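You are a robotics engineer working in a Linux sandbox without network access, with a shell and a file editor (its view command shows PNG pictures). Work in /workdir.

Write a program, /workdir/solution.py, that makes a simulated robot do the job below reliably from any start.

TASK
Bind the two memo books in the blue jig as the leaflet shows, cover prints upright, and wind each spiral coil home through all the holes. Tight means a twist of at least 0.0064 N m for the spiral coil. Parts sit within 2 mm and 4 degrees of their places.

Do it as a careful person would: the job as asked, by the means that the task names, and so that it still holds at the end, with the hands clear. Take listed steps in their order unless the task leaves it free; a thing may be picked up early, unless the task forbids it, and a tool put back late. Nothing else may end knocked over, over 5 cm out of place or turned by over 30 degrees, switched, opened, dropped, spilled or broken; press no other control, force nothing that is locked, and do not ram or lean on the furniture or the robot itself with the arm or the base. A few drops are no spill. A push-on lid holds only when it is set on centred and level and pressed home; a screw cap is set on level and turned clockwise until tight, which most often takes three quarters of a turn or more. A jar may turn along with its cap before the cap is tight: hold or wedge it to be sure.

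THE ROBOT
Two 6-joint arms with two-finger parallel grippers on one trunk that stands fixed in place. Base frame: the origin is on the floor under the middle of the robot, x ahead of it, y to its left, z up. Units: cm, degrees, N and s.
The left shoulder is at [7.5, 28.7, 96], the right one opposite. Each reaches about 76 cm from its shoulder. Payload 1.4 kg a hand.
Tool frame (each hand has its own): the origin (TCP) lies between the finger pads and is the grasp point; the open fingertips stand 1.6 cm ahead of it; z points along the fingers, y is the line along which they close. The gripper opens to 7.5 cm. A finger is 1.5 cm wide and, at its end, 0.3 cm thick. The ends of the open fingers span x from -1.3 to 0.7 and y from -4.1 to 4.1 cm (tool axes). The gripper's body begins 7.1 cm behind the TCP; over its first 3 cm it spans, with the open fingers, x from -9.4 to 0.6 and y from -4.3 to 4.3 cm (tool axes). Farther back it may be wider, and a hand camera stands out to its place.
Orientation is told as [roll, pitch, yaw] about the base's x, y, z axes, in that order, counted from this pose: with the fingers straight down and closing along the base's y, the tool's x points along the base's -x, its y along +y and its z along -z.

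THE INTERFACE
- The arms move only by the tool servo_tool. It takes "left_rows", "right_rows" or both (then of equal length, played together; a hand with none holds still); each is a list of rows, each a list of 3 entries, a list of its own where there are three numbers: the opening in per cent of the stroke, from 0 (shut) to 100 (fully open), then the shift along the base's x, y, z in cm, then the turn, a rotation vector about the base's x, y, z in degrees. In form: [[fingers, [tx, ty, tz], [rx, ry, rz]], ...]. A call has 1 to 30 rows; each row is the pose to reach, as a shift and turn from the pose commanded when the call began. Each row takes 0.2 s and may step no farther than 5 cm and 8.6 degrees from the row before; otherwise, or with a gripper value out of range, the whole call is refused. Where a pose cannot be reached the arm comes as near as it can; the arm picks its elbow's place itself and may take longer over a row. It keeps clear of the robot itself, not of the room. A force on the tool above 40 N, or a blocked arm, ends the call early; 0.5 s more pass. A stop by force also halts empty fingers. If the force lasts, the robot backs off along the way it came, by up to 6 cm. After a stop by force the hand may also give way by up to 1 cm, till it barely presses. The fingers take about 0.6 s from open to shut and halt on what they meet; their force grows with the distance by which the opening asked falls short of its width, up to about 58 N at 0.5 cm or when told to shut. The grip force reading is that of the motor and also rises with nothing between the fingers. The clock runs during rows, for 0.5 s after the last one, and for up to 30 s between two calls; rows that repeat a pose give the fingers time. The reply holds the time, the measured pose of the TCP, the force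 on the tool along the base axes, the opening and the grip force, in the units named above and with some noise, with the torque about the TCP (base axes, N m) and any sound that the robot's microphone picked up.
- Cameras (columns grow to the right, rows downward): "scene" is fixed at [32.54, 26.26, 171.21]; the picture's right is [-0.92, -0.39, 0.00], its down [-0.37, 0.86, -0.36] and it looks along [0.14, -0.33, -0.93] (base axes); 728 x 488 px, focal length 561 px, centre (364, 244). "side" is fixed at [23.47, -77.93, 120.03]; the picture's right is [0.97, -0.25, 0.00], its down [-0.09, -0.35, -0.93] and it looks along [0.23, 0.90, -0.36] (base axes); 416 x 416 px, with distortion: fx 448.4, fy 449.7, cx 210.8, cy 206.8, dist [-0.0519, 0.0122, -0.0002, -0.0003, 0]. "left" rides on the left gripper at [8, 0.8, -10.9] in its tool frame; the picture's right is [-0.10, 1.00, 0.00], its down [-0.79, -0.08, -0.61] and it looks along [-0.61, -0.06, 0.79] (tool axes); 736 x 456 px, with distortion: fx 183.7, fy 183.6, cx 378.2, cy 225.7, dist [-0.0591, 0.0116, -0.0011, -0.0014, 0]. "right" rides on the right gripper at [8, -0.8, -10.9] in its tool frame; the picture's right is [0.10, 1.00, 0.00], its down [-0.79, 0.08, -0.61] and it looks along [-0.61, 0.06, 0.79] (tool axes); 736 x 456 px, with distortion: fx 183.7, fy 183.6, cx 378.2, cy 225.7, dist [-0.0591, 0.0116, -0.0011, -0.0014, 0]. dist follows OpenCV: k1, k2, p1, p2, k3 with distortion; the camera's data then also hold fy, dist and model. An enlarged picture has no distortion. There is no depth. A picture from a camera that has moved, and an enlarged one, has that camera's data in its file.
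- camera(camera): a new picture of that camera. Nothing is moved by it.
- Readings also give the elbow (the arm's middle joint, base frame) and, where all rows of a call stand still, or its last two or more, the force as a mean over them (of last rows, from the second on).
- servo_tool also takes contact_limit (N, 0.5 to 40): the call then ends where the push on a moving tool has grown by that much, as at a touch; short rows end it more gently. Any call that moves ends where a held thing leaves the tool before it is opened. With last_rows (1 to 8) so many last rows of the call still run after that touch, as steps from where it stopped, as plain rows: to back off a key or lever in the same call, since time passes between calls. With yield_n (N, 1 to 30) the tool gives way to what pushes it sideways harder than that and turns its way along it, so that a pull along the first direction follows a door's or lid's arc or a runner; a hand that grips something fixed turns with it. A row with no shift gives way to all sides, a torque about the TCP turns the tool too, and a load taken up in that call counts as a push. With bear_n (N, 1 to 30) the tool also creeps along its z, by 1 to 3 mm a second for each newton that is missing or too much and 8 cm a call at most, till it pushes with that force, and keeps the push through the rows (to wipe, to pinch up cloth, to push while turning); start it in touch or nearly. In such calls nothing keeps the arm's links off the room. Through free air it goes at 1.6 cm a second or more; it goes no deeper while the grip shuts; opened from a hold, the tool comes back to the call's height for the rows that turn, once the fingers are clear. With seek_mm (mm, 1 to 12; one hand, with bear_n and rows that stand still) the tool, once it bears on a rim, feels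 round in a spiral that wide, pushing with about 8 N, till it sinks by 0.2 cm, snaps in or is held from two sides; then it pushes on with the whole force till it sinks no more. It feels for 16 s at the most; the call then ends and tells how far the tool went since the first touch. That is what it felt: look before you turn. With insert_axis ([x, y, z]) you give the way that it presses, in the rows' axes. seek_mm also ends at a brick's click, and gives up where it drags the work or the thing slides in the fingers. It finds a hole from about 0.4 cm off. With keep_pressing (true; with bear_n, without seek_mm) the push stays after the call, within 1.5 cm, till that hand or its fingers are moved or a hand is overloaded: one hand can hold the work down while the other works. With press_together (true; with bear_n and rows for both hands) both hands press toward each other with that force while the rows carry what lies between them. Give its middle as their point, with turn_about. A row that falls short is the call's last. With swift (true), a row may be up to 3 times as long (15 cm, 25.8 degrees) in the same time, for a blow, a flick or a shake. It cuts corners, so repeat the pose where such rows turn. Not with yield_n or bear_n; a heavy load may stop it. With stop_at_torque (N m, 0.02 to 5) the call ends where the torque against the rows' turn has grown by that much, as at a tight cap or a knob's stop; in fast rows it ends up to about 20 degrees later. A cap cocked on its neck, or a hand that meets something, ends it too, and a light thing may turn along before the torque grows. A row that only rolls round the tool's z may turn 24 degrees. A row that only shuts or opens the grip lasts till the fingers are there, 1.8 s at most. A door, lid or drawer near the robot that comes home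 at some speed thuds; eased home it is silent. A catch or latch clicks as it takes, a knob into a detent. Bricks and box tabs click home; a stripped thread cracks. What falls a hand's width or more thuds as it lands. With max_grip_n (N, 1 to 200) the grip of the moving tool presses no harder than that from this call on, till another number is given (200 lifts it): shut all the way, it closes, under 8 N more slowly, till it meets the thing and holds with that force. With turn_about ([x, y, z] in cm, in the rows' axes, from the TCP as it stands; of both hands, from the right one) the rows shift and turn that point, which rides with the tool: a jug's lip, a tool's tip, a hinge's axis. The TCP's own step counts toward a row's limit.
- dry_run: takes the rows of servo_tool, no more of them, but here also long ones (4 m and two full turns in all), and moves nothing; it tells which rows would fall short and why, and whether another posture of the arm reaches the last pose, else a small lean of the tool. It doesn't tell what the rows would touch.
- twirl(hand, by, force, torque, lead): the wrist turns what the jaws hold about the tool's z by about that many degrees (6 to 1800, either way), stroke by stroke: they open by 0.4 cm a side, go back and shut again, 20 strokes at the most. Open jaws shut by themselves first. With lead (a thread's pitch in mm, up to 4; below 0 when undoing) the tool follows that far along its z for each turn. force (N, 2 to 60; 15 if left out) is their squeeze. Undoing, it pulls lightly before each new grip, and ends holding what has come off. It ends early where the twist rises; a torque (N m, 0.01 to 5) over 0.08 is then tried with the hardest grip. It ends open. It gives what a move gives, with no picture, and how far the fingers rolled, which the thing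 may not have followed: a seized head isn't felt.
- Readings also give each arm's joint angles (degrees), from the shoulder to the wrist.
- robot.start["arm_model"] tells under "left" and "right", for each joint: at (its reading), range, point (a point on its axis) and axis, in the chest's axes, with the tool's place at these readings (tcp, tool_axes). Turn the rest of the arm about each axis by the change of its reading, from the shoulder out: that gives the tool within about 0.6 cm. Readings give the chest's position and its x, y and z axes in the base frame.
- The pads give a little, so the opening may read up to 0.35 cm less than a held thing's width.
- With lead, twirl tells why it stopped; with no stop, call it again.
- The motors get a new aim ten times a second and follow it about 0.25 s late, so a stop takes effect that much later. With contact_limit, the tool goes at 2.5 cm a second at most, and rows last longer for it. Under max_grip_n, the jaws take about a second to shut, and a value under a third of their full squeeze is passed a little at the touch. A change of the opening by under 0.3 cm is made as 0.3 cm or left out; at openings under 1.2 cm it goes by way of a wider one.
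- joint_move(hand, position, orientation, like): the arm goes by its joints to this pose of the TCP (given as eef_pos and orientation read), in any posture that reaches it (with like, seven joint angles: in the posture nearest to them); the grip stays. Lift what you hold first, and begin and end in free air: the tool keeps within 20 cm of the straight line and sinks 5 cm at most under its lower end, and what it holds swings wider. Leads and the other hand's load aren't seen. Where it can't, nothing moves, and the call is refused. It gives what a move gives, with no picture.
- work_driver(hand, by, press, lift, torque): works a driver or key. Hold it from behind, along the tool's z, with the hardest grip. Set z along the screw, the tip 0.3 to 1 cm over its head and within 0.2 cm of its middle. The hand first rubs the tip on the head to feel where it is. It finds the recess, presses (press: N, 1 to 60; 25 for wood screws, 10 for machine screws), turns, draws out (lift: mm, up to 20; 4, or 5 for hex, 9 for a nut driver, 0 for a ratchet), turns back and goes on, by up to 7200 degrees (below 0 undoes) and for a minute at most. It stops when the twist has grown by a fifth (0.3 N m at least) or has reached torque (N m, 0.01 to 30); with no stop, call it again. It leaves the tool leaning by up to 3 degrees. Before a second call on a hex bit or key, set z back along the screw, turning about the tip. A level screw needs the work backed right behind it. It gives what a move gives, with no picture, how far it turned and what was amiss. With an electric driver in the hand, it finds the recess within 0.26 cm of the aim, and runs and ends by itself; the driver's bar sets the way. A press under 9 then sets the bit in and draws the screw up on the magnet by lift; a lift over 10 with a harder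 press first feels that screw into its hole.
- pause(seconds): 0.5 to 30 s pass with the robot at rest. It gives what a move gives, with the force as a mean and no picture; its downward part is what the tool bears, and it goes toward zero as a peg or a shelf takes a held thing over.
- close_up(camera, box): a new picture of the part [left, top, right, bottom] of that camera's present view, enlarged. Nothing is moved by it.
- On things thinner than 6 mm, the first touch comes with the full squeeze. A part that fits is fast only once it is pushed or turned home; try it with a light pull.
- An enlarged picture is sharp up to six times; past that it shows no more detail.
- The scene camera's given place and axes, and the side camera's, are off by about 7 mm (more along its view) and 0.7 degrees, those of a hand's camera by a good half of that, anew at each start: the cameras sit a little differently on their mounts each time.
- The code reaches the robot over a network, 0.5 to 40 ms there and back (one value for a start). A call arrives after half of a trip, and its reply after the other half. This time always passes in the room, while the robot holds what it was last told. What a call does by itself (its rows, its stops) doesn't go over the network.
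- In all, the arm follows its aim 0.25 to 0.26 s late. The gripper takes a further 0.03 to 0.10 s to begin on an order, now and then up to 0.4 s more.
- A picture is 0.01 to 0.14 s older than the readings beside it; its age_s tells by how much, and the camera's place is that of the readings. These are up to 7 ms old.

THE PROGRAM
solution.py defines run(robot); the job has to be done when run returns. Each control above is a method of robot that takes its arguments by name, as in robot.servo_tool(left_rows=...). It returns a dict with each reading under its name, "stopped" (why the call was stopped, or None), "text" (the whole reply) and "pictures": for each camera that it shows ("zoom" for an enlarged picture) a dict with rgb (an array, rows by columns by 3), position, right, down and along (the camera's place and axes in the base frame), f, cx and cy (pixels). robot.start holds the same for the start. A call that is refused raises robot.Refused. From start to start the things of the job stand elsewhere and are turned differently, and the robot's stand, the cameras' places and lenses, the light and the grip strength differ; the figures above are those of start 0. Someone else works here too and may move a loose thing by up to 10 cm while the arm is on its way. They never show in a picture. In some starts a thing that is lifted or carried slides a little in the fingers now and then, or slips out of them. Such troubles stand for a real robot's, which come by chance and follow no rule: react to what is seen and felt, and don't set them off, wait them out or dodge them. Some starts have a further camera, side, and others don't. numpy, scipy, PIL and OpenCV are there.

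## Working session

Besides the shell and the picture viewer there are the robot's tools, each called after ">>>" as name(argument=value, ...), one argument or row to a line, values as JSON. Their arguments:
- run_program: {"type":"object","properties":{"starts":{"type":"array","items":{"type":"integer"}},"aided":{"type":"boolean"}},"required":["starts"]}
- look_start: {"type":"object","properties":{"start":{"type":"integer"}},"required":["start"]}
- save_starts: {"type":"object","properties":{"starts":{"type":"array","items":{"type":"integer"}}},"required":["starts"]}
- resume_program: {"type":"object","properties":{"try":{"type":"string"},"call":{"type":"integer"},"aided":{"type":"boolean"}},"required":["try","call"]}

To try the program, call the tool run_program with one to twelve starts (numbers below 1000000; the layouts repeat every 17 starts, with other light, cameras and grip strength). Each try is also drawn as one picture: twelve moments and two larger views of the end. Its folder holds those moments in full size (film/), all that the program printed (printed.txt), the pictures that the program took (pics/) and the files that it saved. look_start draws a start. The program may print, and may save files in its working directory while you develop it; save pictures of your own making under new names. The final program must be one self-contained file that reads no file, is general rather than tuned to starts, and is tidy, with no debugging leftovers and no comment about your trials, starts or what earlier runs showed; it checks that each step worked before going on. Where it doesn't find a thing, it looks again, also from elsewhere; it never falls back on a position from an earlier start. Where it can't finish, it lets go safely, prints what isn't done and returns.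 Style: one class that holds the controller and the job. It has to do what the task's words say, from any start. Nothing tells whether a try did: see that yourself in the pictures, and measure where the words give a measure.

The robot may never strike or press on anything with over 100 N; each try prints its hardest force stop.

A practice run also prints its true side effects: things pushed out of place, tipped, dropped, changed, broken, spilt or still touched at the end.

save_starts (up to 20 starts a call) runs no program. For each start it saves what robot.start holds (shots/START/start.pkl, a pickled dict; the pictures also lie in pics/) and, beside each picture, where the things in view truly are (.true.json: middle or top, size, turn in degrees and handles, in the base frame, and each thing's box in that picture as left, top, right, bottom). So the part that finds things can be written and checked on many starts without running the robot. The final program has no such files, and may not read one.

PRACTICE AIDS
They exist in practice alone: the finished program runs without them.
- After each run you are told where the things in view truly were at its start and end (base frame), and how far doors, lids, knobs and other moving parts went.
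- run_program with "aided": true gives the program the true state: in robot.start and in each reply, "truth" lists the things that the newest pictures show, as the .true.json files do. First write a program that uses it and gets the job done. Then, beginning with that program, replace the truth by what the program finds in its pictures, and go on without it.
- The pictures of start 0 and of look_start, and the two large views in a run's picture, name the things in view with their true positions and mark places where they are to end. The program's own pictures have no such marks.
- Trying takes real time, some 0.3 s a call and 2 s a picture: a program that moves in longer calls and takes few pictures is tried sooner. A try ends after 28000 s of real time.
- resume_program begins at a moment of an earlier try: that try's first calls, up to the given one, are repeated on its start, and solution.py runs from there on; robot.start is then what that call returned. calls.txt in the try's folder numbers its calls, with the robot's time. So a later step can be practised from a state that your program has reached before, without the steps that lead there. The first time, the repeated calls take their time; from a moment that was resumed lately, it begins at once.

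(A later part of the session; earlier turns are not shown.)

```bash
cd /workdir; cat tools/bind.py
```

```text
from base import *

SIDES = ("left", "right")
TABLE_TOP = 74.0
OUTWARD = {"left": 1, "right": -1}
OTHER = {"left": "right", "right": "left"}
DOWN = np.diag([-1.0, 1, -1])
DEAD_BAND = np.array([0.32, 0.03, 0.78, 0.77, 0.68, 0.6])    # degrees; the shoulder's is per cm of the hand's reach
PLAY = np.array([0.185, 0.06, 0, 0.06, 0.07, 0.07])          # how far a link may trail its motor
SAG = np.array([0, -0.16, -0.2, 0, 0, 0])
WANDER = 0.45
SHEET_NAMES = ("back board", "squared block", "ruled block", "cover")
HOME = 7.1                                                   # how far down a coil's tip goes from the top of its book
HOVER = (-1.5, 0, 3.3)                                       # where a coil's tip waits, from the mouth of its book
LENS = np.array([8, 0, -10.9])
FURNITURE = solid([(corners, ANY) for corners in (                                  # in the jig's axes
    box((-60, 40), (-70, 70), (-9, 0)),                                             # table
    [(x, y, z) for y in (-35, 35) for x, z in ((4.5, 0), (24, 27), (40, 0))],       # leaflet
    box((-29, -22.5), (36, 41), (0, 90)), box((-90, -23), (36, 80), (0, 33)), box((-90, -23), (41, 80), (0, 90)))], 99)


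def leaning(heading, pitch):
    """Tool axes with the fingers turned from straight down toward a heading."""
    return turn(Z * heading) @ turn(-Y * pitch) @ DOWN


def viewpoint(point, target, below=14, heading=None):
    """The pose at a point from which a hand's camera sees a target, so many degrees clear of the fingers."""
    way, pitch = target - point, 0
    heading = np.degrees(np.arctan2(way[1], way[0])) if heading is None else heading
    for _ in range(4):
        ray = (target - carry(pose(point, leaning(heading, pitch)), LENS)) @ turn(Z * heading)
        pitch = max(0, np.degrees(np.arctan2(ray[0], -ray[2])) + below - 33)
    return pose(point, leaning(heading, pitch))


def blend(A, B, count):
    step = gap(A, B)
    return [A @ nudge(step * (k + 1) / count) for k in range(count)]


def shifted(T, shift):
    return pose(shift) @ T


class Binder:
    def __init__(self, robot):
        self.robot, self.now, self.stale = robot, dict(robot.start), False
        self.arms, self.things, self.slots = {}, {}, {}
        self.x, self.cov = np.zeros(0), np.zeros((0, 0))
        self.laid = dict.fromkeys(SIDES, 0)
        self.pegged, self.doubted = [-4, 4], set()
        for side in SIDES:
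            lens = view_of(robot.start["pictures"][side])
            arm = self.arms[side] = Record(chain=chain_of(robot.start, side), way=np.zeros(6), stuck=np.zeros(6),
                                           read=None, opening=7.5, table=None,
                                           lens=lens, mount=inverse(self.reading(side)) @ lens.place)
            arm.links = arm.seen = arm.aim = self.motors(side)
            self.unknown(side, [2] * 5 + [4] + [WANDER] * 6 + [0.4] * 3)
            self.unknown(side + " mount", [0.3] * 6)

    # ------------------------------------------------------------ what is believed

    def unknown(self, name, spread):
        if name not in self.slots:
            self.slots[name] = slice(len(self.x), len(self.x) + len(spread))
            self.x, self.cov = np.pad(self.x, (0, len(spread))), np.pad(self.cov, (0, len(spread)))
        s = self.slots[name]
        self.x[s] = self.cov[s] = self.cov[:, s] = 0
        self.loosen(name, spread)

    def loosen(self, name, spread):
        self.cov[self.slots[name], self.slots[name]] += np.diag(np.square(spread))

    def expect(self, name, body, place, spread, holder=None, **notes):
        self.things[name] = Record(body=body, place=place, holder=holder, **notes)
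        self.unknown(name, spread)

    def where(self, name, x=None):
        x = self.x if x is None else x
        thing = self.things[name]
        place = thing.place @ nudge(x[self.slots[name]])
        if thing.holder is None:
            return place
        return (self.tool if thing.holder in SIDES else self.where)(thing.holder, x) @ place

    def reading(self, side):
        angles = Rotation.from_euler("xyz", self.now[side + "_orientation"], degrees=True)
        return pose(self.now[side + "_eef_pos"], angles.as_matrix() @ DOWN)

    def motors(self, side):
        """The motors' angles, refined from the tool's pose, which reads finer than they do."""
        arm, read = self.arms[side], (*self.now[side + "_eef_pos"], *self.now[side + "_orientation"])
        if arm.read != read:
            rough = np.array(self.now[side + "_joint angles"])[arm.chain.used]
            arm.read, arm.motors = read, solve(arm.chain, self.reading(side), rough, -3)[0]
        return arm.motors

    def joints(self, side):
        arm, motors = self.arms[side], self.motors(side)
        arm.links = np.clip(arm.links, motors - PLAY, motors + PLAY)
        return arm.links

    def kept(self, side, q):
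        """How much of the arm's local error, as last seen, still holds at q."""
        return np.exp(-np.sum((q - self.arms[side].seen) ** 2) / 55 ** 2)

    def true_chain(self, side, q, x=None):
        chain, e = self.arms[side].chain, (self.x if x is None else x)[self.slots[side]]
        return Record(at=chain.at - e[:6] - self.kept(side, q) * e[6:12], points=chain.points + e[12:],
                      tool=shifted(chain.tool, e[12:]), axes=chain.axes, limits=chain.limits)

    def tool(self, side, x=None, q=None):
        q = self.joints(side) if q is None else q
        return forward(self.true_chain(side, q, x), q)[0]

    def camera(self, side, x=None):
        x = self.x if x is None else x
        return self.tool(side, x) @ self.arms[side].mount @ nudge(x[self.slots[side + " mount"]])

    def age(self, side):
        arm, q = self.arms[side], self.joints(side)
        if np.abs(q - arm.seen).max() > 0.15:
            kept, s = self.kept(side, q), slice(self.slots[side].start + 6, self.slots[side].start + 12)
            self.x[s] *= kept
            self.cov[s] *= kept
            self.cov[:, s] *= kept
            self.cov[s, s] += np.eye(6) * (WANDER ** 2 * (1 - kept ** 2) + 0.06 ** 2)
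            arm.seen = q

    # ------------------------------------------------------------ seeing

    def call(self, name, **arguments):
        reply = getattr(self.robot, name)(**arguments)
        self.now.update(reply)
        self.stale = name in ("camera", "close_up")
        return reply

    def picture(self, side, points=None, border=2.0):
        """A picture by a hand's camera, enlarged to these points of the room if any are given."""
        arm = self.arms[side]
        if self.stale:
            self.call("pause", seconds=0.5)          # an arm may creep on, and a picture comes without readings
        if points is None:
            view = view_of(self.call("camera", camera=side)["pictures"][side])
        else:
            seen = carry(inverse(self.camera(side)), points)
            seen = seen[seen[:, 2] > np.maximum(2, 0.4 * np.abs(seen[:, :2]).max(1))]
            if not len(seen):
                return self.picture(side)
            pixels, rim = project(arm.lens, seen), border * arm.lens.f / seen[:, 2:]
            low = np.clip((pixels - rim).min(0), 0, arm.lens.size - 60)
            high = np.clip((pixels + rim).max(0), low + 60, arm.lens.size)
            reply = self.call("close_up", camera=side, box=[*map(float, low), *map(float, high)])
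            view = view_of(reply["pictures"]["zoom"])
        if arm.table is None:
            ground = np.array([(x, y, TABLE_TOP) for x in np.arange(32, 56, 0.7) for y in np.arange(-20, 30, 0.7)])
            arm.table = table_chroma(view, carry(inverse(view.place), ground))
        view.table, view.side = arm.table, side
        for each in SIDES:
            self.age(each)
        return view

    def trough(self, side, x=None):
        return self.where("jig", x) @ station(1 if side == "left" else 0)

    def seat(self, side, layer):
        return self.trough(side) @ pose((-sum(THICK[:layer]) - THICK[layer] / 2, 6.4, 0))

    def scenery(self, without=()):
        """The bodies on the table and the hands, with their poses."""
        found = {name: (thing.body, self.where(name)) for name, thing in self.things.items()}
        for side in SIDES:
            found[side + " hand"] = (solid(hand_parts(self.now[side + "_opening"]), 99), self.tool(side))
            if self.laid[side]:
                stack = box((-sum(THICK[:self.laid[side]]), 0), (0, 12.75), (0, 7.6))
                tint = sheet_tint(side, self.laid[side] - 1)
                found[side + " sheet"] = (solid([(stack, tint)], 99), self.trough(side))
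        return [item for name, item in found.items() if name not in without]

    def weigh(self, view, body, place, others, least=0.3, near=None):
        """Fit a body to a picture, starting from its believed pose, and take the result into the belief.

        Gives the share of its edges that were found, or 0 where the fit is no good."""
        def seen(x):
            return inverse(self.camera(view.side, x)) @ place(x)
        T0, C = seen(self.x), inverse(self.camera(view.side))
        pivot = pose(body.point.mean(0) * (1 - (body.wire > 0) * (X + Y)))
        H = slopes(lambda x: gap(T0 @ pivot, seen(x) @ pivot), self.x)[1]
        rough = np.diag(np.square([0.015] * 3 + [0.1] * 3))
        spread = H @ self.cov @ H.T + rough
        search = 1.5 * spread + 4 * rough
        if near is not None:
            search = np.linalg.inv(np.linalg.inv(search) + np.diag(1 / np.square(near)))
        self.search = search
        hiding = [(other, C @ at, 0.25) for other, at in others]
        sight = view, body, lambda v: T0 @ pivot @ nudge(v) @ inverse(pivot), lambda v: hiding
        v, G, share = settle([sight], np.zeros(6), search)
        for other, lead in ((search / 12, 0.08), (search + np.diag(np.square([0.4] * 3 + [1] * 3)), 0.15)):
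            if share < 0.66 and near is None and not body.wire:
                fit = settle([sight], np.zeros(6), other)
                if fit[2] > max(share + lead, 0.55):
                    self.note("second fit", lead, share, fit[2], fit[0])
                    (v, G, share), search = fit, other
        if v @ np.linalg.solve(spread + 4 * rough, v) > 25 and share > 0.66:
            self.loosen(view.side, [0] * 6 + [0.5] * 6 + [0] * 3)
            spread = H @ self.cov @ H.T + rough
        pull = (G + np.linalg.inv(search)) @ v
        mix = np.linalg.inv(np.eye(6) + G @ spread)
        surprise = float(v @ np.linalg.solve(spread + 4 * rough, v))
        good = share >= least and surprise < 60
        self.note_fit(view, body, T0, T0 @ pivot @ nudge(v) @ inverse(pivot), hiding, v, G, share, surprise, good)
        if good:
            gain = self.cov @ H.T @ mix
            self.x = self.x + gain @ pull
            self.cov = self.cov - gain @ G @ H @ self.cov
            self.cov = (self.cov + self.cov.T) / 2
        return share * good

    def note_fit(self, *a):
        pass

    def spot(self, view, name, **options):
        return self.weigh(view, self.things[name].body, lambda x: self.where(name, x), self.scenery([name]), **options)

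    def look(self, side, *names, border=2.5, **options):
        """Measure these things with a hand's camera; tells whether all of them were found."""
        points = np.vstack([carry(self.where(name), self.things[name].body.point[::5]) for name in names])
        view = self.picture(side, points, border)
        return all([self.spot(view, name, **options) for name in names])

    def look_at_fingers(self, side):
        fingers = solid(finger_parts(self.now[side + "_opening"], 2), 0.07)
        up = fingers.point[:, 2]
        fingers = thinned(fingers, (up > -3.2) & ((np.abs(fingers.along[:, 2]) > 0.3) | (up > 1.5)))
        view = self.picture(side, carry(self.tool(side), fingers.point), 1.2)
        return self.weigh(view, fingers, lambda x: self.tool(side, x), [])

    def discover(self, view, name, body, xs, ys, yaws):
        """Search a picture for a thing on the table, and measure it."""
        camera, before = self.camera(view.side), self.things.pop(name, None)
        level = self.where("jig")[2, 3] if "jig" in self.things else TABLE_TOP
        hand = inverse(camera) @ self.tool(view.side)
        covers = [carry(hand, corners) for corners, _ in finger_parts(self.now[view.side + "_opening"])]
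        covers += [carry(inverse(camera) @ self.where(known), thing.body.corners)
                   for known, thing in self.things.items() if known not in self.doubted]
        for score, x, y, yaw in seek(view, camera, body, level, xs, ys, yaws, covers):
            self.note("seek", name, score, x, y, yaw)
            if score > 0.42:
                spread = [3, 3, 0.15, 0.1, 0.1, 2 if name == "jig" else 8]
                self.expect(name, body, pose((x, y, level), turn(Z * yaw)), spread)
                if self.look(view.side, name, border=2, least=0.35, near=[1, 1, 1, 4, 4, 6]):
                    return True
                del self.things[name]
        if before:
            self.expect(name, before.body, before.place, [0] * 6)
        return False

    # ------------------------------------------------------------ moving

    def angles(self, side, goal, q=None, margin=2.0):
        """The joint readings at which the tool truly has a pose, and by how much they miss it."""
        q = self.joints(side) if q is None else q
        for _ in range(2):
            q, miss = solve(self.true_chain(side, q), goal, q, margin)
        return q, miss

    def drive(self, side, path, slack=False):
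        """Play joint angles as rows, with each joint led by its dead band; with slack, the others rest."""
        arm, first = self.arms[side], self.joints(side)
        aims, turned = [arm.aim], first
        for q in path:
            moved = np.abs(q - turned) > (0.01 if slack else 0.2)
            way = np.where(moved, np.sign(q - turned), 0 if slack else arm.way)
            arm.way, arm.links = way, np.where(way != arm.way, turned, arm.links)
            T, points, _ = forward(arm.chain, q)
            band = PLAY + DEAD_BAND * [1, np.hypot(*(carry(T, -11 * Z) - points[1])[:2]), 1, 1, 1, 1]
            band += slack * 0.17 * np.clip(arm.stuck * arm.way, 0, 4)
            turned, aim = np.where(moved, q, turned), q + SAG + arm.way * band
            step = gap(forward(arm.chain, aims[-1])[0], forward(arm.chain, aim)[0])
            count = int(1 + max(np.linalg.norm(step[:3]) / 4.2, np.linalg.norm(step[3:]) / 7.5))
            aims += list(np.linspace(aims[-1], aim, count + 1)[1:])
        aims += aims[-1:] * 2
        for k in range(0, len(aims) - 1, 30):
            origin, *part = [forward(arm.chain, aim)[0] for aim in aims[k:k + 31]]
            rows = [[arm.opening / 0.075, (T[:3, 3] - origin[:3, 3]).tolist(),
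                     turn_vector(T[:3, :3] @ origin[:3, :3].T).tolist()] for T in part]
            if not self.servo(side, rows):
                why = self.now["stopped"] or "out of reach"
< truncated lines 290-787 >
...oil in a hand, which may have slid down in the fingers; gives where it begins."""
        load = side + " load"
        view = self.picture(watcher, carry(self.foot(load), box((-1, 1), (-1, 1), (-4, 10))), 1)
        self.spot(view, load)
        return self.find_ends(view, load, self.things[load].body.foot - 4, self.things[load].body.foot + 0.5)

    def foot(self, name):
        return self.where(name) @ pose(self.things[name].body.foot * Z)

    def fetch_coil(self, book):
        if "peg board" in self.doubted:
            self.find_board()
        peg = max(self.pegged, key=lambda y: OUTWARD[book] * self.where("peg board")[1, 1] * y)
        side, grasp, heading = self.plan_coil(book, peg)
        foot = pose((0, peg, 1.2))

        def goal():
            return pose(self.foot("coil")[:3, 3], self.where("peg board")[:3, :3]) @ grasp

        self.make_way(OTHER[side])
        self.grip(side, 3.6)
        self.travel(side, shifted(self.where("peg board") @ foot @ grasp @ pose(-4.5 * Z), 3 * Z))
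        self.loosen("peg board", [0.5, 0.5, 0, 0, 0, 2])
        self.confirm(side, "peg board")
        self.expect("coil", coil(), foot, [0.12, 0.12, 0.3, 1, 1, 0.01], "peg board")
        self.confirm(side, "peg board", "coil", border=1.5)
        self.things["coil"].body = body = coil(0.2 - self.x[self.slots["coil"]][2])
        self.line(side, goal() @ pose(-3 * Z))
        self.confirm(side, "peg board", "coil", border=1.5)
        self.line(side, goal(), step=0.5)
        self.look(side, "coil", border=1.5)
        self.home_in(side, goal())
        held = inverse(self.tool(side)) @ self.where("coil")
        del self.things["coil"]
        width = self.grip(side, 0, 20)
        self.note("width", width, "foot", body.foot)
        if abs(width - 1.72) > 0.25:
            self.doubted.add("peg board")
            raise RuntimeError("the %s hand has missed its coil" % side)
        self.pegged.remove(peg)
        self.expect(side + " load", body, held, [0.15, 0.15, 0.1, 1.5, 1.5, 0.01], side, width=1.3,
                    slides=[0.1, 0.1, 0.1, 1, 1, 0], source=("peg board", foot), heading=heading, touching=False)
        self.line(side, shifted(self.tool(side), 5 * Z), step=0.5)
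        slid = body.foot - self.sight_coil(side, side)
        self.note("slid", slid)
        if slid > 0.7:
            self.line(side, shifted(self.tool(side), slid * Z), step=0.5)
        self.mark("picked", side)

    def watch(self, side, target, aside=72):
        """Put a hand where its camera sees a point of the jig from the hand's own side."""
        hardship = self.hardship(side, None)

        def place(angle, away, up):
            return viewpoint(target + turn(Z * OUTWARD[side] * -angle) @ (-away * X) + up * Z, target, 22)

        _, *best = cheapest([(abs(angle - aside) / 30 + (away - 12) / 8 + (up - 8) / 8, angle, away, up)
                             for angle, away, up in product((72, 60, 48, 36), (12, 16, 21), (8, 12, 17))],
                            lambda *spot: hardship([place(*spot)], 4))
        self.note("watch", _, best)
        self.travel(side, place(*best))

    def mouth(self, book):
        return self.where(book + " sheet") @ pose(MOUTH)

    def enter_coil(self, book, side):
        """Rake the held coil over the book's edge until it has caught in the top hole."""
        load, cover = side + " load", book + " sheet"

        def held():
            return inverse(self.tool(side)) @ self.foot(load)

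        def tip():
            return (inverse(self.mouth(book)) @ self.foot(load))[:3, 3]

        def over(*point):
            spin = self.things[load].heading - np.degrees(np.arctan2(held()[2, 1], held()[2, 0]))
            return self.mouth(book) @ pose(point, turn(Z * spin)) @ inverse(held())

        def rake(depth):
            """Draw the tip to and fro along the edge, a little farther back each time, until it sinks."""
            self.line(side, over(-0.35, -0.3, 0.5), step=0.3)
            self.home_in(side, over(-0.35, -0.3, 0.4), point=held()[:3, 3], tries=2)
            self.line(side, over(-0.35, -0.3, depth), step=0.15)
            ends, highest = {-1: -0.55, 1: 0.55}, -np.inf
            self.probe(side, book, depth, tip())
            for k, x in enumerate(np.arange(-0.35, 0.45, 0.06)):
                way = (-1) ** k
                sweep = [over(x, y, depth) for y in np.linspace(ends[-way], ends[way], 11)[1:]]
                self.drive(side, self.trace(side, sweep)[0])
                self.probe(side, book, ends[way], tip())
                ends[way] = way * np.clip(way * ends[way] + 0.7 * (0.28 - way * tip()[1]), 0.3, 1.1)
                if way < 0:
                    if tip()[2] < max(depth + 0.1, highest - 0.13):
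                        break
                    highest = max(highest, tip()[2])

        def lift():
            x, y, up = tip()
            for _ in range(3):
                if tip()[2] < max(up + 0.75, 0.4):
                    self.line(side, over(x, y, max(up + 0.9, 0.55, tip()[2] + 0.3)), step=0.2)

        def cover_lifted(slid=0.6):
            near = self.picture(side, carry(self.mouth(book), box((-1, 1), (-4, 1), (-3, 3 + tip()[2]))), 0.3)
            starts = np.linspace((-0.1, 2.5, 6), (-0.1, 5, 6), 15)
            edge = 6 + reach_of_colour(near, inverse(self.camera(side)) @ self.where(cover), starts, Z)
            self.note("edge", edge, tip())
            if edge - 7.6 > max(0.3, tip()[2] - 0.2) and self.things[load].touching:
                return True
            self.spot(near, cover), self.spot(near, load)
            self.find_ends(near, load, self.things[load].body.foot - slid, self.things[load].body.foot + slid)
            far = self.picture(OTHER[side], carry(self.mouth(book), box((-1, 1), (-5, 1), (-3, 3))), 0.5)
            self.spot(far, cover), self.spot(far, load)
            return False

        if not self.things[load].touching:
            self.make_way(OTHER[side])
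            self.travel(side, over(*HOVER))
            self.watch(OTHER[side], self.mouth(book)[:3, 3])
            for each in (OTHER[side], side):
                self.look(each, "jig", cover)
            self.sight_coil(side, side)
            self.check_load(side)
            for each in (side, OTHER[side]):
                self.look(each, cover, load)
            self.line(side, over(-0.5, 0, 1.8), step=0.5)
            cover_lifted(1.6)
            self.line(side, over(-0.2, -0.25, 0.8), step=0.5)
            cover_lifted()
            self.mark("hover", side)
        depth = -0.3
        for _ in range(4):
            if not self.things[load].touching:
                self.things[load].touching = True
                rake(depth)
                depth = max(-0.6, depth - (0.2 if tip()[2] < depth + 0.1 else 0.04))
            sunk = tip()
            lift()
            self.loosen(load, [0.05, 0.05, 0.05, 0.5, 0.5, 0])
            if cover_lifted():
                self.line(side, over(*sunk), over(*sunk - 0.25 * Z), step=0.2)
                body = self.things[load].body
                axes = (inverse(self.mouth(book)) @ self.where(load))[:3, :3]
                place = pose(MOUTH) @ pose((-0.33 - body.foot) * Z, axes)
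                self.things.pop(load)
                self.expect(book + " coil", body, place, [0.1, 0.1, 0.3, 1, 1, 0.01], cover)
                self.grip(side, 4)
                self.line(side, self.tool(side) @ pose(-3.5 * Z))
                self.mark("caught", side)
                return
            self.things[load].touching = False
        raise RuntimeError("the coil doesn't catch in the %s book" % book)

    def wind_coil(self, book):
        """Roll the coil down with one finger, then twist it tight."""
        name, cover = book + " coil", book + " sheet"

        def finger(lean, heading, along, off, up):
            """The tool's pose by the lowest corner of its left finger, which is so far off the coil's left side."""
            corner = pose(axes=turn(Z * heading)) @ pose((along, 0.88 + off, up), leaning(0, lean))
            return self.mouth(book) @ corner @ pose((-0.49, -2, -1.6))

        def penalty(side, *slant):
            return hardship[side]([finger(*slant, *at) for at in ((-3, 0.6, 3), (0, 0, 1.4), (3, 0, 0.8))]
                                  + [finger(slant[0], slant[1] + swing, 1.5, 1.1, 0.9) for swing in (-15, 15)], 1.2)

        def depth():
            """How far the coil's tip is down from the top of the book."""
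            view = self.picture(side, carry(self.mouth(book), box((-1, 1), (-5, 1), (-8, 10))), 0.5)
            self.loosen(cover, [0.03, 0.05, 0.03, 0.1, 0.3, 0.1])
            self.spot(view, "jig"), self.spot(view, cover), self.spot(view, name)
            top = (inverse(self.where(name)) @ self.mouth(book))[2, 3]
            return top - self.find_ends(view, name, top - 8, top + 1)

        def twist():
            """Turn the coil in a grip so light that the fingers slide once it is tight."""
            astride = finger(slant[0], slant[1] + 15, 1.5, 1.12, 0.9)
            self.line(side, astride)
            self.look(side, cover, name, border=0.5)
            self.home_in(side, finger(slant[0], slant[1] + 15, 1.5, 1.12, 0.9), tries=3)
            if abs(self.grip(side, 0, 3) - 1.72) > 0.25:
                raise RuntimeError("the %s hand has missed the coil in the book" % side)
            hold = inverse(self.mouth(book)) @ self.tool(side)
            arc = [self.mouth(book) @ pose(-Z * swing / 200, turn(-Z * swing)) @ hold for swing in (10, 20, 30)]
            self.line(side, *arc, step=0.5)
            self.probe2(side, book, 0)
            self.grip(side, 4)

        def stroke(count, press):
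            rub = [(0, 0.5, 1.45), (0, -press, 1.4), (2.9, -press, 0.7), (2.9, 0.6, 0.8), (-0.3, 0.6, 1.55)]
            self.line(side, *[finger(*slant, *at) for at in rub * count], step=0.4)

        hardship = {side: self.hardship(side, 4, [cover, name, OTHER[side] + " hand"]) for side in SIDES}
        options = [((side != book) / 2 + (lean - 60) / 10 + abs(heading - 34) / 30, side, lean, heading)
                   for side, lean, heading in product(SIDES, (60, 66, 72), range(2, 43, 8))]
        _, side, *slant = cheapest(options, penalty)
        self.note("plan wind", _, side, slant)
        self.make_way(OTHER[side])
        self.grip(side, 4)
        self.travel(side, finger(*slant, -3, 0.6, 3))
        self.look(side, "jig", cover)
        self.line(side, finger(*slant, -0.3, 0.6, 1.55))
        down, press = depth(), 0.55
        while down < HOME - 0.25:
            self.probe2(side, book, down)
            if press > 1.35:
                raise RuntimeError("the coil of the %s book doesn't turn" % book)
            count, before = int(np.clip((HOME + 0.4 - down) / 0.35, 1, 4)), down
            stroke(count, press)
            down = depth()
            press += 0.15 * (down < before + 0.2 * count)
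        stroke(2, press)
        self.mark("wound", side)
        twist()
        twist()
        self.line(side, finger(*slant, -0.3, 0.6, 1.55))
        down = depth()
        self.probe2(side, book, down)
        self.line(side, finger(*slant, -3, 0.6, 3))
        self.mark("tight", side)
        if down < HOME - 0.25:
            raise RuntimeError("the coil of the %s book isn't home" % book)

    def bind(self, book):
        """Bring a coil from its peg into a book, and wind it home."""
        if book + " coil" not in self.things:
            if not self.loaded():
                self.fetch_coil(book)
            self.enter_coil(book, self.loaded()[0])
        self.wind_coil(book)
        for side in SIDES:
            self.stand_by(side)

    # ------------------------------------------------------------ the job

    def loaded(self):
        return [side for side in SIDES if side + " load" in self.things]

    def withdraw(self):
        """After a setback, take the hands away from the work and see what they still hold."""
        self.things.pop("coil", None)
        for side in SIDES:
            load = self.things.get(side + " load")
            if load and self.grip(side, 0, 25) < load.width:
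                self.doubted.add(load.source[0])
                self.pegged += [load.source[1][1, 3]] if load.body.wire else []
                del self.things[side + " load"]
            elif load and load.touching:
                return
            if side not in self.loaded():
                self.grip(side, max(2.4, self.now[side + "_opening"]))
            if self.tool(side)[2, 3] < TABLE_TOP + 20:
                self.line(side, shifted(self.tool(side), 5 * Z) @ pose(-2 * Z * (side not in self.loaded())))
            self.stand_by(side)

    def let_go(self, side):
        """Set a load back where it came from, unless it rests on its book, and open the hand."""
        load = self.things[side + " load"]
        name, place = load.source

        def goal(up):
            T = self.where(name) @ place @ pose((up - getattr(load.body, "foot", 0)) * Z)
            return T @ inverse(self.where(side + " load")) @ self.tool(side)

        if not load.touching:
            self.travel(side, goal(4.5))
            self.loosen(name, [0.5, 0.5, 0, 0, 0, 2])
            self.look(side, name, side + " load")
            self.home_in(side, goal(4 if load.body.wire else 2.5), within=0.1)
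            self.line(side, goal(0), step=0.4)
        self.grip(side, 3.6 if load.body.wire else 2.4)
        del self.things[side + " load"]

    def persist(self, step, *arguments):
        for left in (3, 2, 1, 0):
            try:
                return step(*arguments)
            except (RuntimeError, self.robot.Refused) as trouble:
                self.note("TROUBLE", trouble)
                if not left:
                    raise
                print("Setback: %s." % trouble)
                self.withdraw()

    def work(self):
        steps = [("finding the jig and the parts", self.survey)]
        steps += [("laying the %s of the %s book" % (name, side), self.lay, side, layer)
                  for layer, name in enumerate(SHEET_NAMES) for side in SIDES]
        steps += [("binding the %s book" % book, self.bind, book) for book in SIDES]
        try:
            while steps:
                self.mark("step", steps[0][0])
                self.persist(*steps[0][1:])
                steps.pop(0)
            print("Both books are bound.")
        except (RuntimeError, self.robot.Refused) as trouble:
            print("Stopped: %s. Not done: %s." % (trouble, "; ".join(step[0] for step in steps)))
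            releases = [(self.let_go, side) for side in self.loaded()]
            for step, *arguments in [(self.withdraw,), *releases, (self.withdraw,)]:
                try:
                    step(*arguments)
                except (RuntimeError, KeyError, self.robot.Refused) as trouble:
                    print("Clearing the hands was cut short: %s." % trouble)
```

```bash
cd /workdir; sed -n 288,545p tools/bind.py
```

```text
            if not self.servo(side, rows):
                why = self.now["stopped"] or "out of reach"
                raise RuntimeError("a move of the %s arm was cut short (%s)" % (side, why))
        short = (self.joints(side) - first) * arm.way < 0.3 * np.abs(path[-1] - first)
        arm.aim, arm.stuck = aims[-1], slack * short * arm.way * (1 + np.maximum(0, arm.stuck * arm.way))

    def servo(self, side, rows, **options):
        """Play rows; where they are cut short, the pose that was reached becomes the commanded one."""
        reply = self.call("servo_tool", **{side + "_rows": rows}, **options)
        short = SIDES if reply["stopped"] else [side] * ("out of reach" in reply["text"])
        for each in short:
            self.arms[each].aim, self.arms[each].way = self.motors(each) + SAG, np.zeros(6)
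        if short and not reply["stopped"]:
            self.call("joint_move", hand=side, position=list(self.now[side + "_eef_pos"]),
                      orientation=list(self.now[side + "_orientation"]), like=list(self.now[side + "_joint angles"]))
        return not short

    def grip(self, side, opening, force=200):
        arm = self.arms[side]
        arm.opening = min(opening, 7.5)
        self.servo(side, [[arm.opening / 0.075, [0, 0, 0], [0, 0, 0]]] * 2, max_grip_n=force)
        return self.now[side + "_opening"]

    def trace(self, side, poses, q=None, margin=2.0):
        """Joint angles along a list of poses, and the worst miss."""
        path, worst = [], 0
        for T in poses:
            q, miss = self.angles(side, T, q, margin)
            path.append(q)
            worst = max(worst, miss)
        return path, worst

    def line(self, side, *goals, step=0.8):
        poses = [self.tool(side)]
        for goal in goals:
            way = gap(poses[-1], goal)
            poses += blend(poses[-1], goal, int(1 + max(np.linalg.norm(way[:3]), np.linalg.norm(way[3:]) / 4) / step))
        path, miss = self.trace(side, poses[1:])
        if miss > 2.5:
            raise RuntimeError("a move is out of the %s arm's reach" % side)
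        self.drive(side, path)

    def home_in(self, side, goal, point=(0, 0, 0), within=0.15, tries=5):
        """Correct the arm until a point of the tool is where the goal puts it."""
        arm = self.arms[side]
        for _ in range(tries):
            miss = gap(self.tool(side) @ pose(point), goal @ pose(point))
            if np.linalg.norm(miss[:3]) < within and np.linalg.norm(miss[3:]) < 1:
                return True
            q, wanted = self.joints(side), self.angles(side, goal)[0]
            _, points, axes = forward(arm.chain, q)
            lever = np.maximum(8, np.linalg.norm(np.cross(axes, carry(goal, point) - points), axis=1))
            error = np.abs(np.radians(wanted - q)) * lever
            self.drive(side, [np.where(error >= min(error.max(), within / 2), wanted, q)], slack=True)
        return False

    def obstacles(self, side, without=()):
        """What a hand has to keep clear of: bodies with their poses."""
        found = self.scenery([side + " hand", side + " load", *without])
        found.append((solid([(box((-30, 18), (-60, 60), (60, 93)), ANY)], 99), np.eye(4)))
        if OTHER[side] + " hand" not in without:
            joints, link = self.links(OTHER[side], self.joints(OTHER[side])), box(*[(-4, 4)] * 3)
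            limbs = [(np.vstack([link + a, link + b]), ANY) for a, b in zip(joints, joints[1:])]
            found.append((solid(limbs, 99), np.eye(4)))
        if "jig" in self.things:
            found.append((FURNITURE, self.where("jig")))
        if "peg board" in self.things and "coils" not in without:
            peg = solid([(post(0.95, 0, 11), ANY)], 99)
            found += [(peg, self.where("peg board") @ pose(Y * y)) for y in self.pegged]
        return found

    def outline(self, side, opening=None, slip=2):
        """Points on a hand and on what it holds, also where that may slip to, in the tool's axes."""
        opening = self.now[side + "_opening"] if opening is None else opening
        lens = carry(self.arms[side].mount, box((-1.5, 1.5), (-1.5, 1.5), (-1.5, 1.5)))
        hand = solid(hand_parts(opening) + [(lens, ANY)], 0.5)
        points = [hand.point, hand.corners, np.linspace((0, 0, -11), LENS, 8)]
        if side + " load" in self.things:
            held = inverse(self.tool(side)) @ self.where(side + " load")
            points += [carry(held, self.things[side + " load"].body.point[::3] - down * Z) for down in (0, slip)]
        return np.vstack(points)

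    @staticmethod
    def room_left(points, poses, obstacles):
        """About the least distance of moving points from the obstacles."""
        points, least = np.vstack([carry(T, points) for T in poses]), np.inf
        for body, place in obstacles:
            local = carry(inverse(place), points)
            least = min([least] + [(local @ p[:, :3].T + p[:, 3]).max(1).min() for p in body.planes])
        return least

    def links(self, side, q):
        """The elbow and the joints of the wrist."""
        return forward(self.true_chain(side, q), q)[1][2:]

    def arm_room(self, side, path, obstacles):
        """About the least distance of a moving forearm and wrist from the obstacles."""
        joints = np.array([self.links(side, q) for q in path])
        points = np.vstack([*np.linspace(joints[:, 0], joints[:, 1], 9), joints[:, 2], joints[:, 3]])
        return self.room_left(points, [np.eye(4)], obstacles) - 4.6

    def hardship(self, side, opening, without=()):
        """A function that tells how badly a list of poses lacks room, reach or bend (a stretched elbow sways)."""
        points, obstacles = self.outline(side, opening), self.obstacles(side, without)

        def lack(poses, room=1.8):
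            path, miss = self.trace(side, poses, self.arms[side].chain.at, 3)
            least = min(self.room_left(points, poses, obstacles), self.arm_room(side, path, obstacles))
            return 3 * max(0, room - least) + 5 * miss + (max(0, 46 - min(q[2] for q in path)) / 11) ** 2
        return lack

    def travel(self, side, goal):
        """Go to a pose through free air, over whatever stands in the way."""
        q0, points, obstacles = self.joints(side), self.outline(side), self.obstacles(side)
        q1, miss = self.angles(side, goal, self.arms[side].chain.at)
        if miss > 1:
            raise RuntimeError("a pose is out of the %s arm's reach" % side)
        ends = [self.tool(side), self.tool(side, q=q1)]
        need = min(2.15, self.room_left(points, ends, obstacles), self.arm_room(side, [q0, q1], obstacles)) - 0.15
        detours = [(-0.3 * up, 0, up) for up in (0, 4, 8, 13)] + [(3, -inward * OUTWARD[side], 8) for inward in (5, 10)]
        best = None
        for pair in sorted(((a, b) for a in detours for b in detours), key=lambda pair: np.abs(pair).sum()):
            stops = [q0] + [self.angles(side, shifted(T, shift), q)[0]
                            for T, q, shift in zip(ends, (q0, q1), pair) if any(shift)] + [q1]
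            path = [q for a, b in zip(stops, stops[1:])
                    for q in np.linspace(a, b, 2 + int(np.linalg.norm(b - a) / 4.5))[1:]]
            room = min(self.room_left(points, [self.tool(side, q=q) for q in path], obstacles),
                       self.arm_room(side, path, obstacles))
            if best is None or room > best[0]:
                best = room, path
            if room >= need:
                break
        self.note("travel", side, "room", best[0], "need", need, np.round(pair).astype(int).tolist() if np.any(pair) else "", "q", q1)
        if best[0] < min(need, 0.3):
            raise RuntimeError("no free way for the %s arm" % side)
        self.drive(side, best[1])

    def note(self, *a):
        pass

    def waiting_place(self, side):
        if "jig" not in self.things:
            return np.array([35, 13 * OUTWARD[side], TABLE_TOP + 28])
        x, y, z = self.where("jig")[:3, 3]
        return np.array([max(x - 22, 32), y + 16 * OUTWARD[side], z + 27])

    def stand_by(self, side):
        """Wait out of the other hand's way, with a view of the jig."""
        point = self.waiting_place(side)
        target = carry(self.where("jig"), (0, -2 * OUTWARD[side], 4)) if "jig" in self.things else point + (20, 0, -28)
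        self.travel(side, viewpoint(point, target))

    def make_way(self, side):
        """Wait well aside, so that the other hand can reach across."""
        x, y, z = self.waiting_place(side)
        out = OUTWARD[side]
        self.travel(side, pose((min(x, 34), out * max(22, out * y), z), leaning(-10 * out, 25)))

    # ------------------------------------------------------------ finding things

    def find(self, name, sides, body, xs, ys, yaws):
        """Search a part of the table for a thing, from one place after another."""
        middle = np.array([np.mean(xs), np.mean(ys), TABLE_TOP])
        for forth, aside, up in ((-2, 0, 0), (3, -5, -4), (-2, 6, 4), (6, 3, 0)):
            for side in sides:
                point = self.waiting_place(side) + (forth, aside * OUTWARD[side], up)
                hardship = self.hardship(side, None)
                options = [(inward / 50 + below / 20, viewpoint(point, middle, below, -inward * OUTWARD[side]))
                           for inward in (0, 20, 40, 60) for below in (14, 24, 34)]
                place = cheapest(options, lambda T: hardship([T]))[1]
                if self.angles(side, place, self.arms[side].chain.at)[1] > 1:
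                    continue
                self.travel(side, place)
                view = self.picture(side)
                if "jig" in self.things:
                    self.spot(view, "jig")
                found = self.discover(view, name, body, xs, ys, yaws)
                self.stand_by(side)
                if found:
                    return self.doubted.discard(name)
        raise RuntimeError("the %s isn't to be found" % name)

    def find_rack(self, side):
        x, y, _ = self.where("jig")[:3, 3]
        ys = y + np.sort(np.array([4, 40]) * OUTWARD[side])
        self.find(side + " rack", [side], rack(side, self.laid[side]), (x - 31, x + 6), ys, np.arange(-63, 64, 9))

    def find_board(self):
        x, y, _ = self.where("jig")[:3, 3]
        self.find("peg board", SIDES, peg_board(), (x - 31, x - 3), (y - 22, y + 22), np.arange(-63, 64, 9))

    def survey(self):
        """Find the jig, and learn from it and from the fingers how the arms and cameras truly stand."""
        for side in sorted(SIDES, key=lambda side: OUTWARD[side] * self.tool(side)[1, 3]):
            self.stand_by(side)
            self.picture(side)
            self.look_at_fingers(side)
        self.find("jig", SIDES, jig(), (35, 75), (-20, 30), (-6, 0, 6))
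        for side in SIDES:
            out = OUTWARD[side]
            self.spot(self.picture(side), "jig")
            point = self.where("jig")[:3, 3] + (-9, 9 * out, 20)
            self.travel(side, pose(point, turn(-Y * 20) @ leaning(-90 * out, 30)))
            self.look(side, "jig", border=5)
            self.grip(side, 2.4)
            self.look_at_fingers(side)
            self.find_rack(side)
        self.find_board()

    def confirm(self, side, name, *more, **options):
        """Measure a loose thing that a hand has come to; it has to be where it was."""
        if not self.look(side, name, *more, least=0.45, **options):
            self.doubted.add(name)
            raise RuntimeError("the %s isn't as it was" % name)

    def check_load(self, side):
        """Make sure that a hand still holds its load, and measure how that now lies in the fingers."""
        load = side + " load"
        for eye in (OTHER[side], OTHER[side], OTHER[side], side):
            if self.now[side + "_opening"] < self.things[load].width:
                break
            self.loosen(load, np.minimum(self.things[load].slides, [0.1] * 3 + [1] * 3))
            view = self.picture(eye, carry(self.where(load), self.things[load].body.corners), 4)
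            self.spot(view, "jig")
            before = self.x.copy(), self.cov.copy()
            firm = self.spot(view, load, least=0.42, near=[1, 1, 1, 5, 5, 5])
            if firm > 0.85:
                return
            after, (self.x, self.cov) = (self.x, self.cov), before
            self.loosen(load, self.things[load].slides)
            if self.spot(view, load, least=max(0.76, firm + 0.12) if firm else 0.55):
                return
            if firm:
                self.x, self.cov = after
                return
        raise RuntimeError("the %s hand's load isn't to be seen" % side)

    # ------------------------------------------------------------ the sheets

    def plan_sheet(self, side, layer):
        """The grasp (in the sheet's axes) and the tilt over the jig that suit both the rack and the jig."""
        out, sheet = OUTWARD[side], self.where(side + " rack") @ slot(layer)
        near_rack = self.hardship(side, 2.4, [side + " rack", OTHER[side] + " hand"])
        near_jig = self.hardship(side, 2.4, ["jig", side + " sheet", OTHER[side] + " hand"])

        def grasp(facing, lean, along, height, slant=0):
            return pose((0, along * out, height), turn(-Y * slant) @ leaning(-90 * out * facing, lean))

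        def at_rack(facing, lean, along, height, slant):
            return near_rack([sheet @ grasp(facing, lean, along, up, slant) for up in (height, 9, 12)])

        def at_jig(facing, lean, along, height, tilt):
            T = self.seat(side, layer) @ pose(axes=turn(Y * (tilt - LEAN))) @ grasp(facing, lean, along, height)
            return near_jig([T, shifted(T, (1.5, 0, 4)), shifted(T, (3.5, 0, 1.5))])

        def both_places(*hold):
            found[hold] = (cheapest([(slant ** 2 / 15, *hold, slant) for slant in (0, 3, 5, 7)], at_rack),
                           cheapest([(abs(tilt + 14) / 8, *hold, tilt) for tilt in (-14, -10, -18, -22, -26)], at_jig))
```

```bash
cd /workdir; sed -n 545,790p tools/bind.py
```

```text
                           cheapest([(abs(tilt + 14) / 8, *hold, tilt) for tilt in (-14, -10, -18, -22, -26)], at_jig))
            return found[hold][0][0] + found[hold][1][0]

        found = {}
        holds = product((1, -1), (45, 36, 28, 20, 10, 0, -12), (-3, -1, 1, 3), (5, 6.5))
        _, *hold = cheapest([(2.5 * (facing < 0) + abs(lean - 28) / 25 + abs(along - 1) / 5 + (height - 5) / 1.5,
                              facing, lean, along, height) for facing, lean, along, height in holds], both_places)
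        slant, tilt = (option[-1] for option in found[tuple(hold)])
        self.note("plan", side, layer, _, hold, slant, tilt)
        return grasp(*hold, slant), tilt

    def fetch_sheet(self, side, layer):
        name = side + " rack"
        if name in self.doubted:
            self.find_rack(side)
        grasp, tilt = self.plan_sheet(side, layer)
        self.grip(side, 2.4)

        def goal(height=grasp[2, 3]):
            return shifted(self.where(name) @ slot(layer) @ grasp, (height - grasp[2, 3]) * Z)

        self.travel(side, goal(12))
        self.loosen(name, [0.2, 0.2, 0, 0, 0, 1])
        self.confirm(side, name)
        self.line(side, goal(10.2), step=0.5)
        self.confirm(side, name)
        self.home_in(side, goal(9.9), within=0.4, tries=3)
        self.line(side, goal(8.6), step=0.4)
        self.note("astride", gap(goal(8.6), self.tool(side)))
        if abs(gap(goal(8.6), self.tool(side))[1]) > 0.9:
            raise RuntimeError("the %s hand isn't astride its sheet" % side)
        self.line(side, goal(), step=0.5)
        self.home_in(side, goal(), within=0.2, tries=3)
        held = inverse(self.tool(side)) @ self.where(name) @ slot(layer)
        self.mark("closing", side)
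        width = self.grip(side, 0, 25)
        self.note("width", width, "held", gap(inverse(grasp), held))
        least = THICK[layer] - 0.175
        if not least < width < THICK[layer] + 0.15:
            self.doubted.add(name)
            raise RuntimeError("the %s hand has missed its sheet" % side)
        normal, along = Y * np.sign(held[1, 0]), unit(held[:3, 1] * (1, 0, 1))
        held = pose(held[:3, 3] * (1, 0, 1), np.c_[normal, along, np.cross(normal, along)])
        body = solid(sheet_parts(side, layer), 0.09, True)
        self.expect(side + " load", body, held, [0.05, 0.15, 0.15, 1, 0.7, 0.7], side, width=least,
                    slides=[0.02, 0.6, 0.6, 5, 0.2, 0.2], source=(name, slot(layer)), tilt=tilt, touching=False)
        self.things[name].body = rack(side, layer + 1)
        self.line(side, shifted(self.tool(side), 5.5 * Z), step=0.6)
        self.mark("lifted", side)

    def mark(self, *a):
        pass

    def fingertip(self, side, layer, axes, offset, front, along, up):
        """The tool's pose with the fingers' ends, offset toward the jig's back, at a point before a sheet's seat."""
        point = carry(self.seat(side, layer), (-front, along, up))
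        return pose(point - axes @ (Y * np.sign(axes[0, 1]) * offset + 1.6 * Z), axes)

    def set_sheet(self, side, layer):
        """Lower the held sheet into the trough, leaning forward, slide it to the end stop and tip it back."""
        load, thick = side + " load", THICK[layer]
        tilt = self.things[load].tilt

        def goal(front, up, along=0.0):
            """The tool's pose with the sheet's rear lower edge so far from its seat."""
            edge = self.seat(side, layer) @ pose((thick / 2 - front, along, up), turn(Y * (tilt - LEAN)))
            return edge @ pose(-X * thick / 2) @ inverse(self.where(load)) @ self.tool(side)

        slant = np.radians(LEAN - tilt)
        free = 1.24 - sum(THICK[:layer]) - thick / np.cos(slant)
        floor = max(thick * np.sin(slant), 0.64 - free / np.tan(slant))
        along, deep = 0.05, -0.15
        for limit in (0.15, 0.19, 0.23, 0.27):
            self.travel(side, goal(2.5, 6.3))
            self.look(side, "jig")
            self.loosen(load, [0, 0.5, 1, 2, 0, 0])
            self.check_load(side)
            self.line(side, goal(0.7, 3.6, along))
            self.check_load(side)
            self.look(side, "jig", load)
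            self.mark("over", side)
            self.home_in(side, goal(0.35, 3.3, along), point=(inverse(self.tool(side)) @ self.where(load))[:3, 3])
            self.line(side, goal(deep - 0.1, 2.9, along), goal(deep, 1.6, along), goal(deep, floor + 0.1, along),
                      goal(deep, floor - 0.05, along - 0.7), step=0.27)
            self.note("felt", gap(self.seat(side, layer), self.where(load)))
            self.look(side, "jig", load)
            self.check_load(side)
            back, off, up, askew, *_ = gap(self.seat(side, layer), self.where(load))
            self.note("down", gap(self.seat(side, layer), self.where(load)), "floor", floor, "along", along)
            self.mark("try", side)
            if up < floor + 2 * limit and back > -limit - free / 2 and abs(askew) < 3.5 and abs(off) < limit:
                break
            along = np.clip(along - np.clip(0.5 * off, -0.15, 0.15), -0.2, 0.35)
            deep += np.clip(back, -0.15, 0)
            self.line(side, shifted(self.tool(side), 3.5 * Z))
        else:
            raise RuntimeError("a sheet doesn't go down between the stops of the %s trough" % side)
        self.line(side, goal(deep, floor - 0.15, off - 0.15), step=0.3)
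        self.mark("down", side)
        axes = self.tool(side)[:3, :3]
        along = (inverse(self.seat(side, layer)) @ self.tool(side) @ pose(1.6 * Z))[1, 3]
        self.grip(side, 1.25)
        del self.things[load]
        self.laid[side] = layer + 1
        arc = [(thick / 2 + r * np.sin(a), r * np.cos(a))
               for a, r in zip(np.linspace(slant, np.arcsin((1.4 - thick) / 6.7), 4)[1:], (6.2, 6.5, 6.7))]
        self.line(side, *[self.fingertip(side, layer, axes, -0.62, front, along, up)
                          for front, up in arc + [(0.9 - thick / 2, 7.8), (1.5, 9.3)]], step=0.5)
        self.mark("laid", side)

    def press_sheet(self, side, layer):
        """Press a sheet flat against the back wall with the shut fingers."""
        hardship, face = self.hardship(side, 0, ["jig", side + " sheet", OTHER[side] + " hand"]), THICK[layer] / 2 - 0.3

        def at(front, up, tilt, lean, along):
            axes = turn(-Y * tilt) @ leaning(-90 * OUTWARD[side], lean)
            return self.fingertip(side, layer, axes, 0.3, front, along * OUTWARD[side], up)

        def penalty(*slant):
            return hardship([at(2.2, 9, *slant), at(1.1, 3.4, *slant), at(face, 2.9, *slant)])

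        slants = product((8, 14, 22, 30, 38), (5, 16, 28, 38), (-1.5, 0, 1.5))
        _, *slant = cheapest([(abs(tilt - 14) / 12 + abs(lean - 28) / 25 + abs(along) / 3, tilt, lean, along)
                              for tilt, lean, along in slants], penalty)
        self.note("plan press", _, slant)
        self.grip(side, 0, 25)
        self.travel(side, at(2.2, 9, *slant))
        self.look(side, "jig")
        self.line(side, at(1.1, 3.4, *slant), step=1)
        self.line(side, at(face, 3.2, *slant), at(face, 2.9, *slant), step=0.3)
        self.line(side, at(1.3, 3.4, *slant), at(2.2, 9.5, *slant), step=1)
        self.mark("pressed", side)

    def tap_sheet(self, book, along, high):
        """Push a book's front sheet down, with the flank of the shut fingers across its upper edge."""
        layer, flank = self.laid[book] - 1, np.array([-1.15, 0, 1.05])
        hardship = {side: self.hardship(side, 0, ["jig", "left sheet", "right sheet", OTHER[side] + " hand"])
                    for side in SIDES}

        def path(axes):
            points = [(-THICK[layer] / 2, along, 7.6 + up) for up in (high + 2.6, high + 0.3, -0.5, 0.5, 2.8)]
            return [pose(point - axes @ flank, axes) for point in carry(self.seat(book, layer), points)]

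        _, side, axes = cheapest([((56 - lean) / 10 + abs(heading) / 40, side, leaning(heading, lean))
                                  for side in SIDES for lean in (44, 50, 56) for heading in (-30, -15, 0, 15, 30)],
                                 lambda side, axes: hardship[side](path(axes), 1.2))
        self.note("touch", _, side, along, high)
        self.make_way(OTHER[side])
        self.grip(side, 0, 25)
        self.travel(side, path(axes)[0])
        self.look(side, "jig")
        self.home_in(side, shifted(path(axes)[0], -0.5 * Z), flank)
        self.line(side, *path(axes)[1:], step=0.3)
        self.stand_by(side)
        self.stand_by(OTHER[side])

    def sheet_error(self, side, book):
        """How far the front sheet of a book is from its seat: along the trough, and upward at its two ends."""
        name, layer = book + " sheet", self.laid[book] - 1
        seat = inverse(self.where("jig")) @ self.seat(book, layer) @ pose((-0.04, -0.03, 0.04), turn(Y * 0.6))
        view = self.picture(side, carry(self.trough(book), box((-2, 1), (-2, 15), (-2, 10))), 1)
        self.spot(view, "jig")
        self.expect(name, solid(sheet_parts(book, layer), 0.06, True), seat, [0.06, 0.5, 0.4, 3, 0.7, 0.3], "jig")
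        if not self.spot(view, name, least=0.5):
            return None
        ends = carry(inverse(self.where("jig") @ seat) @ self.where(name), [(0, -6.35, 0), (0, 6.35, 0)])
        return ends[:, 1].mean(), *ends[:, 2]

    def lay(self, side, layer):
        """Bring a sheet from its rack to its seat."""
        def seated(error, limit):
            return error and -0.22 < error[0] < limit + 0.04 and -0.3 < min(error[1:]) and max(error[1:]) < limit

        if self.laid[side] == layer:
            if side + " load" not in self.things:
                self.fetch_sheet(side, layer)
            self.set_sheet(side, layer)
        self.press_sheet(side, layer)
        for limit in (0.2, 0.22, 0.24, 0.26):
            self.stand_by(side)
            error = self.sheet_error(side, side)
            self.note("error", side, layer, np.array(error or 9.))
            if not seated(error, limit):
                self.watch(side, carry(self.seat(side, layer), 4 * Z), 36)
                error = self.sheet_error(side, side) or error or self.sheet_error(OTHER[side], side)
                self.note("error", side, layer, np.array(error or 9.))
            if seated(error, limit):
                return
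            if error is None:
                break
            _, low, high = error
            if limit < max(low, high) < 1.4:
                self.tap_sheet(side, 3 * np.clip((high - low) / max(low, high), -1, 1), max(low, high))
            self.press_sheet(side, layer)
        raise RuntimeError("a sheet of the %s book isn't in its seat" % side)

    # ------------------------------------------------------------ the coils

    def plan_coil(self, book, peg):
        """The hand, its grasp on the coil and its heading over the book that suit both the peg and the book."""
        foot, mouth = self.where("peg board") @ pose((0, peg, 1.2)), self.where(book + " sheet") @ pose(MOUTH)
        others = [y for y in self.pegged if y != peg]
        self.pegged, both = others, self.pegged
        hardship = {side: self.hardship(side, 3.6, [OTHER[side] + " hand"]) for side in SIDES}
        self.pegged = both

        def grasp(lean, height, heading):
            return pose(height * Z, leaning(heading, lean)) @ pose(-0.3 * Z)

        def at_peg(side, lean, height, heading):
            T = pose(foot[:3, 3]) @ grasp(lean, height, heading)
            return hardship[side]([T, T @ pose(-4 * Z), shifted(T, 5 * Z)], 1.3)

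        def at_book(side, lean, height, heading):
            T = grasp(lean, height, heading)
            return hardship[side]([mouth @ pose(at) @ T for at in ((0, 0, -0.3), Z, HOVER)], 1.2)

        def both_places(*hold):
            headings = [(abs(heading) / 90, *hold, heading) for heading in range(-90, 91, 15)]
            found[hold] = cheapest(headings, at_peg), cheapest([(2 * c, *rest) for c, *rest in headings], at_book)
            return found[hold][0][0] + found[hold][1][0]

        found = {}
        _, *hold = cheapest([((side != book) / 2 + (lean - 40) / 25 + (height - 3.2) / 2, side, lean, height)
                             for side, lean, height in product(SIDES, (40, 50, 60, 68), (3.2, 4.4, 6))], both_places)
        pick, enter = (option[-1] for option in found[tuple(hold)])
        self.note("plan coil", _, hold, pick, enter)
        return hold[0], inverse(foot) @ pose(foot[:3, 3]) @ grasp(*hold[1:], pick), enter

    def find_ends(self, view, name, low, high):
        """Find where a coil begins on its screw line, between two heights."""
        heights, count = np.arange(low, high + WIRE_LENGTH, PITCH / 40), round(WIRE_LENGTH / PITCH * 40)
        C = inverse(self.camera(view.side))
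        others = [(body, C @ at, 0.08) for body, at in self.scenery([name])]
        evidence = wire_evidence(view, C @ self.where(name), heights, others)
        score = np.convolve(evidence, np.ones(count), "valid")
        best = np.flatnonzero(score > score.max() - 1)
        self.note_ends(view, C @ self.where(name), heights, others, evidence, heights[best], score.max())
        self.things[name].body = coil(np.clip(self.things[name].body.foot, *heights[best[[0, -1]]] - 0.08))
        return self.things[name].body.foot

    def sight_coil(self, side, watcher):
        """Measure the coil in a hand, which may have slid down in the fingers; gives where it begins."""
        load = side + " load"
        view = self.picture(watcher, carry(self.foot(load), box((-1, 1), (-1, 1), (-4, 10))), 1)
        self.spot(view, load)
```

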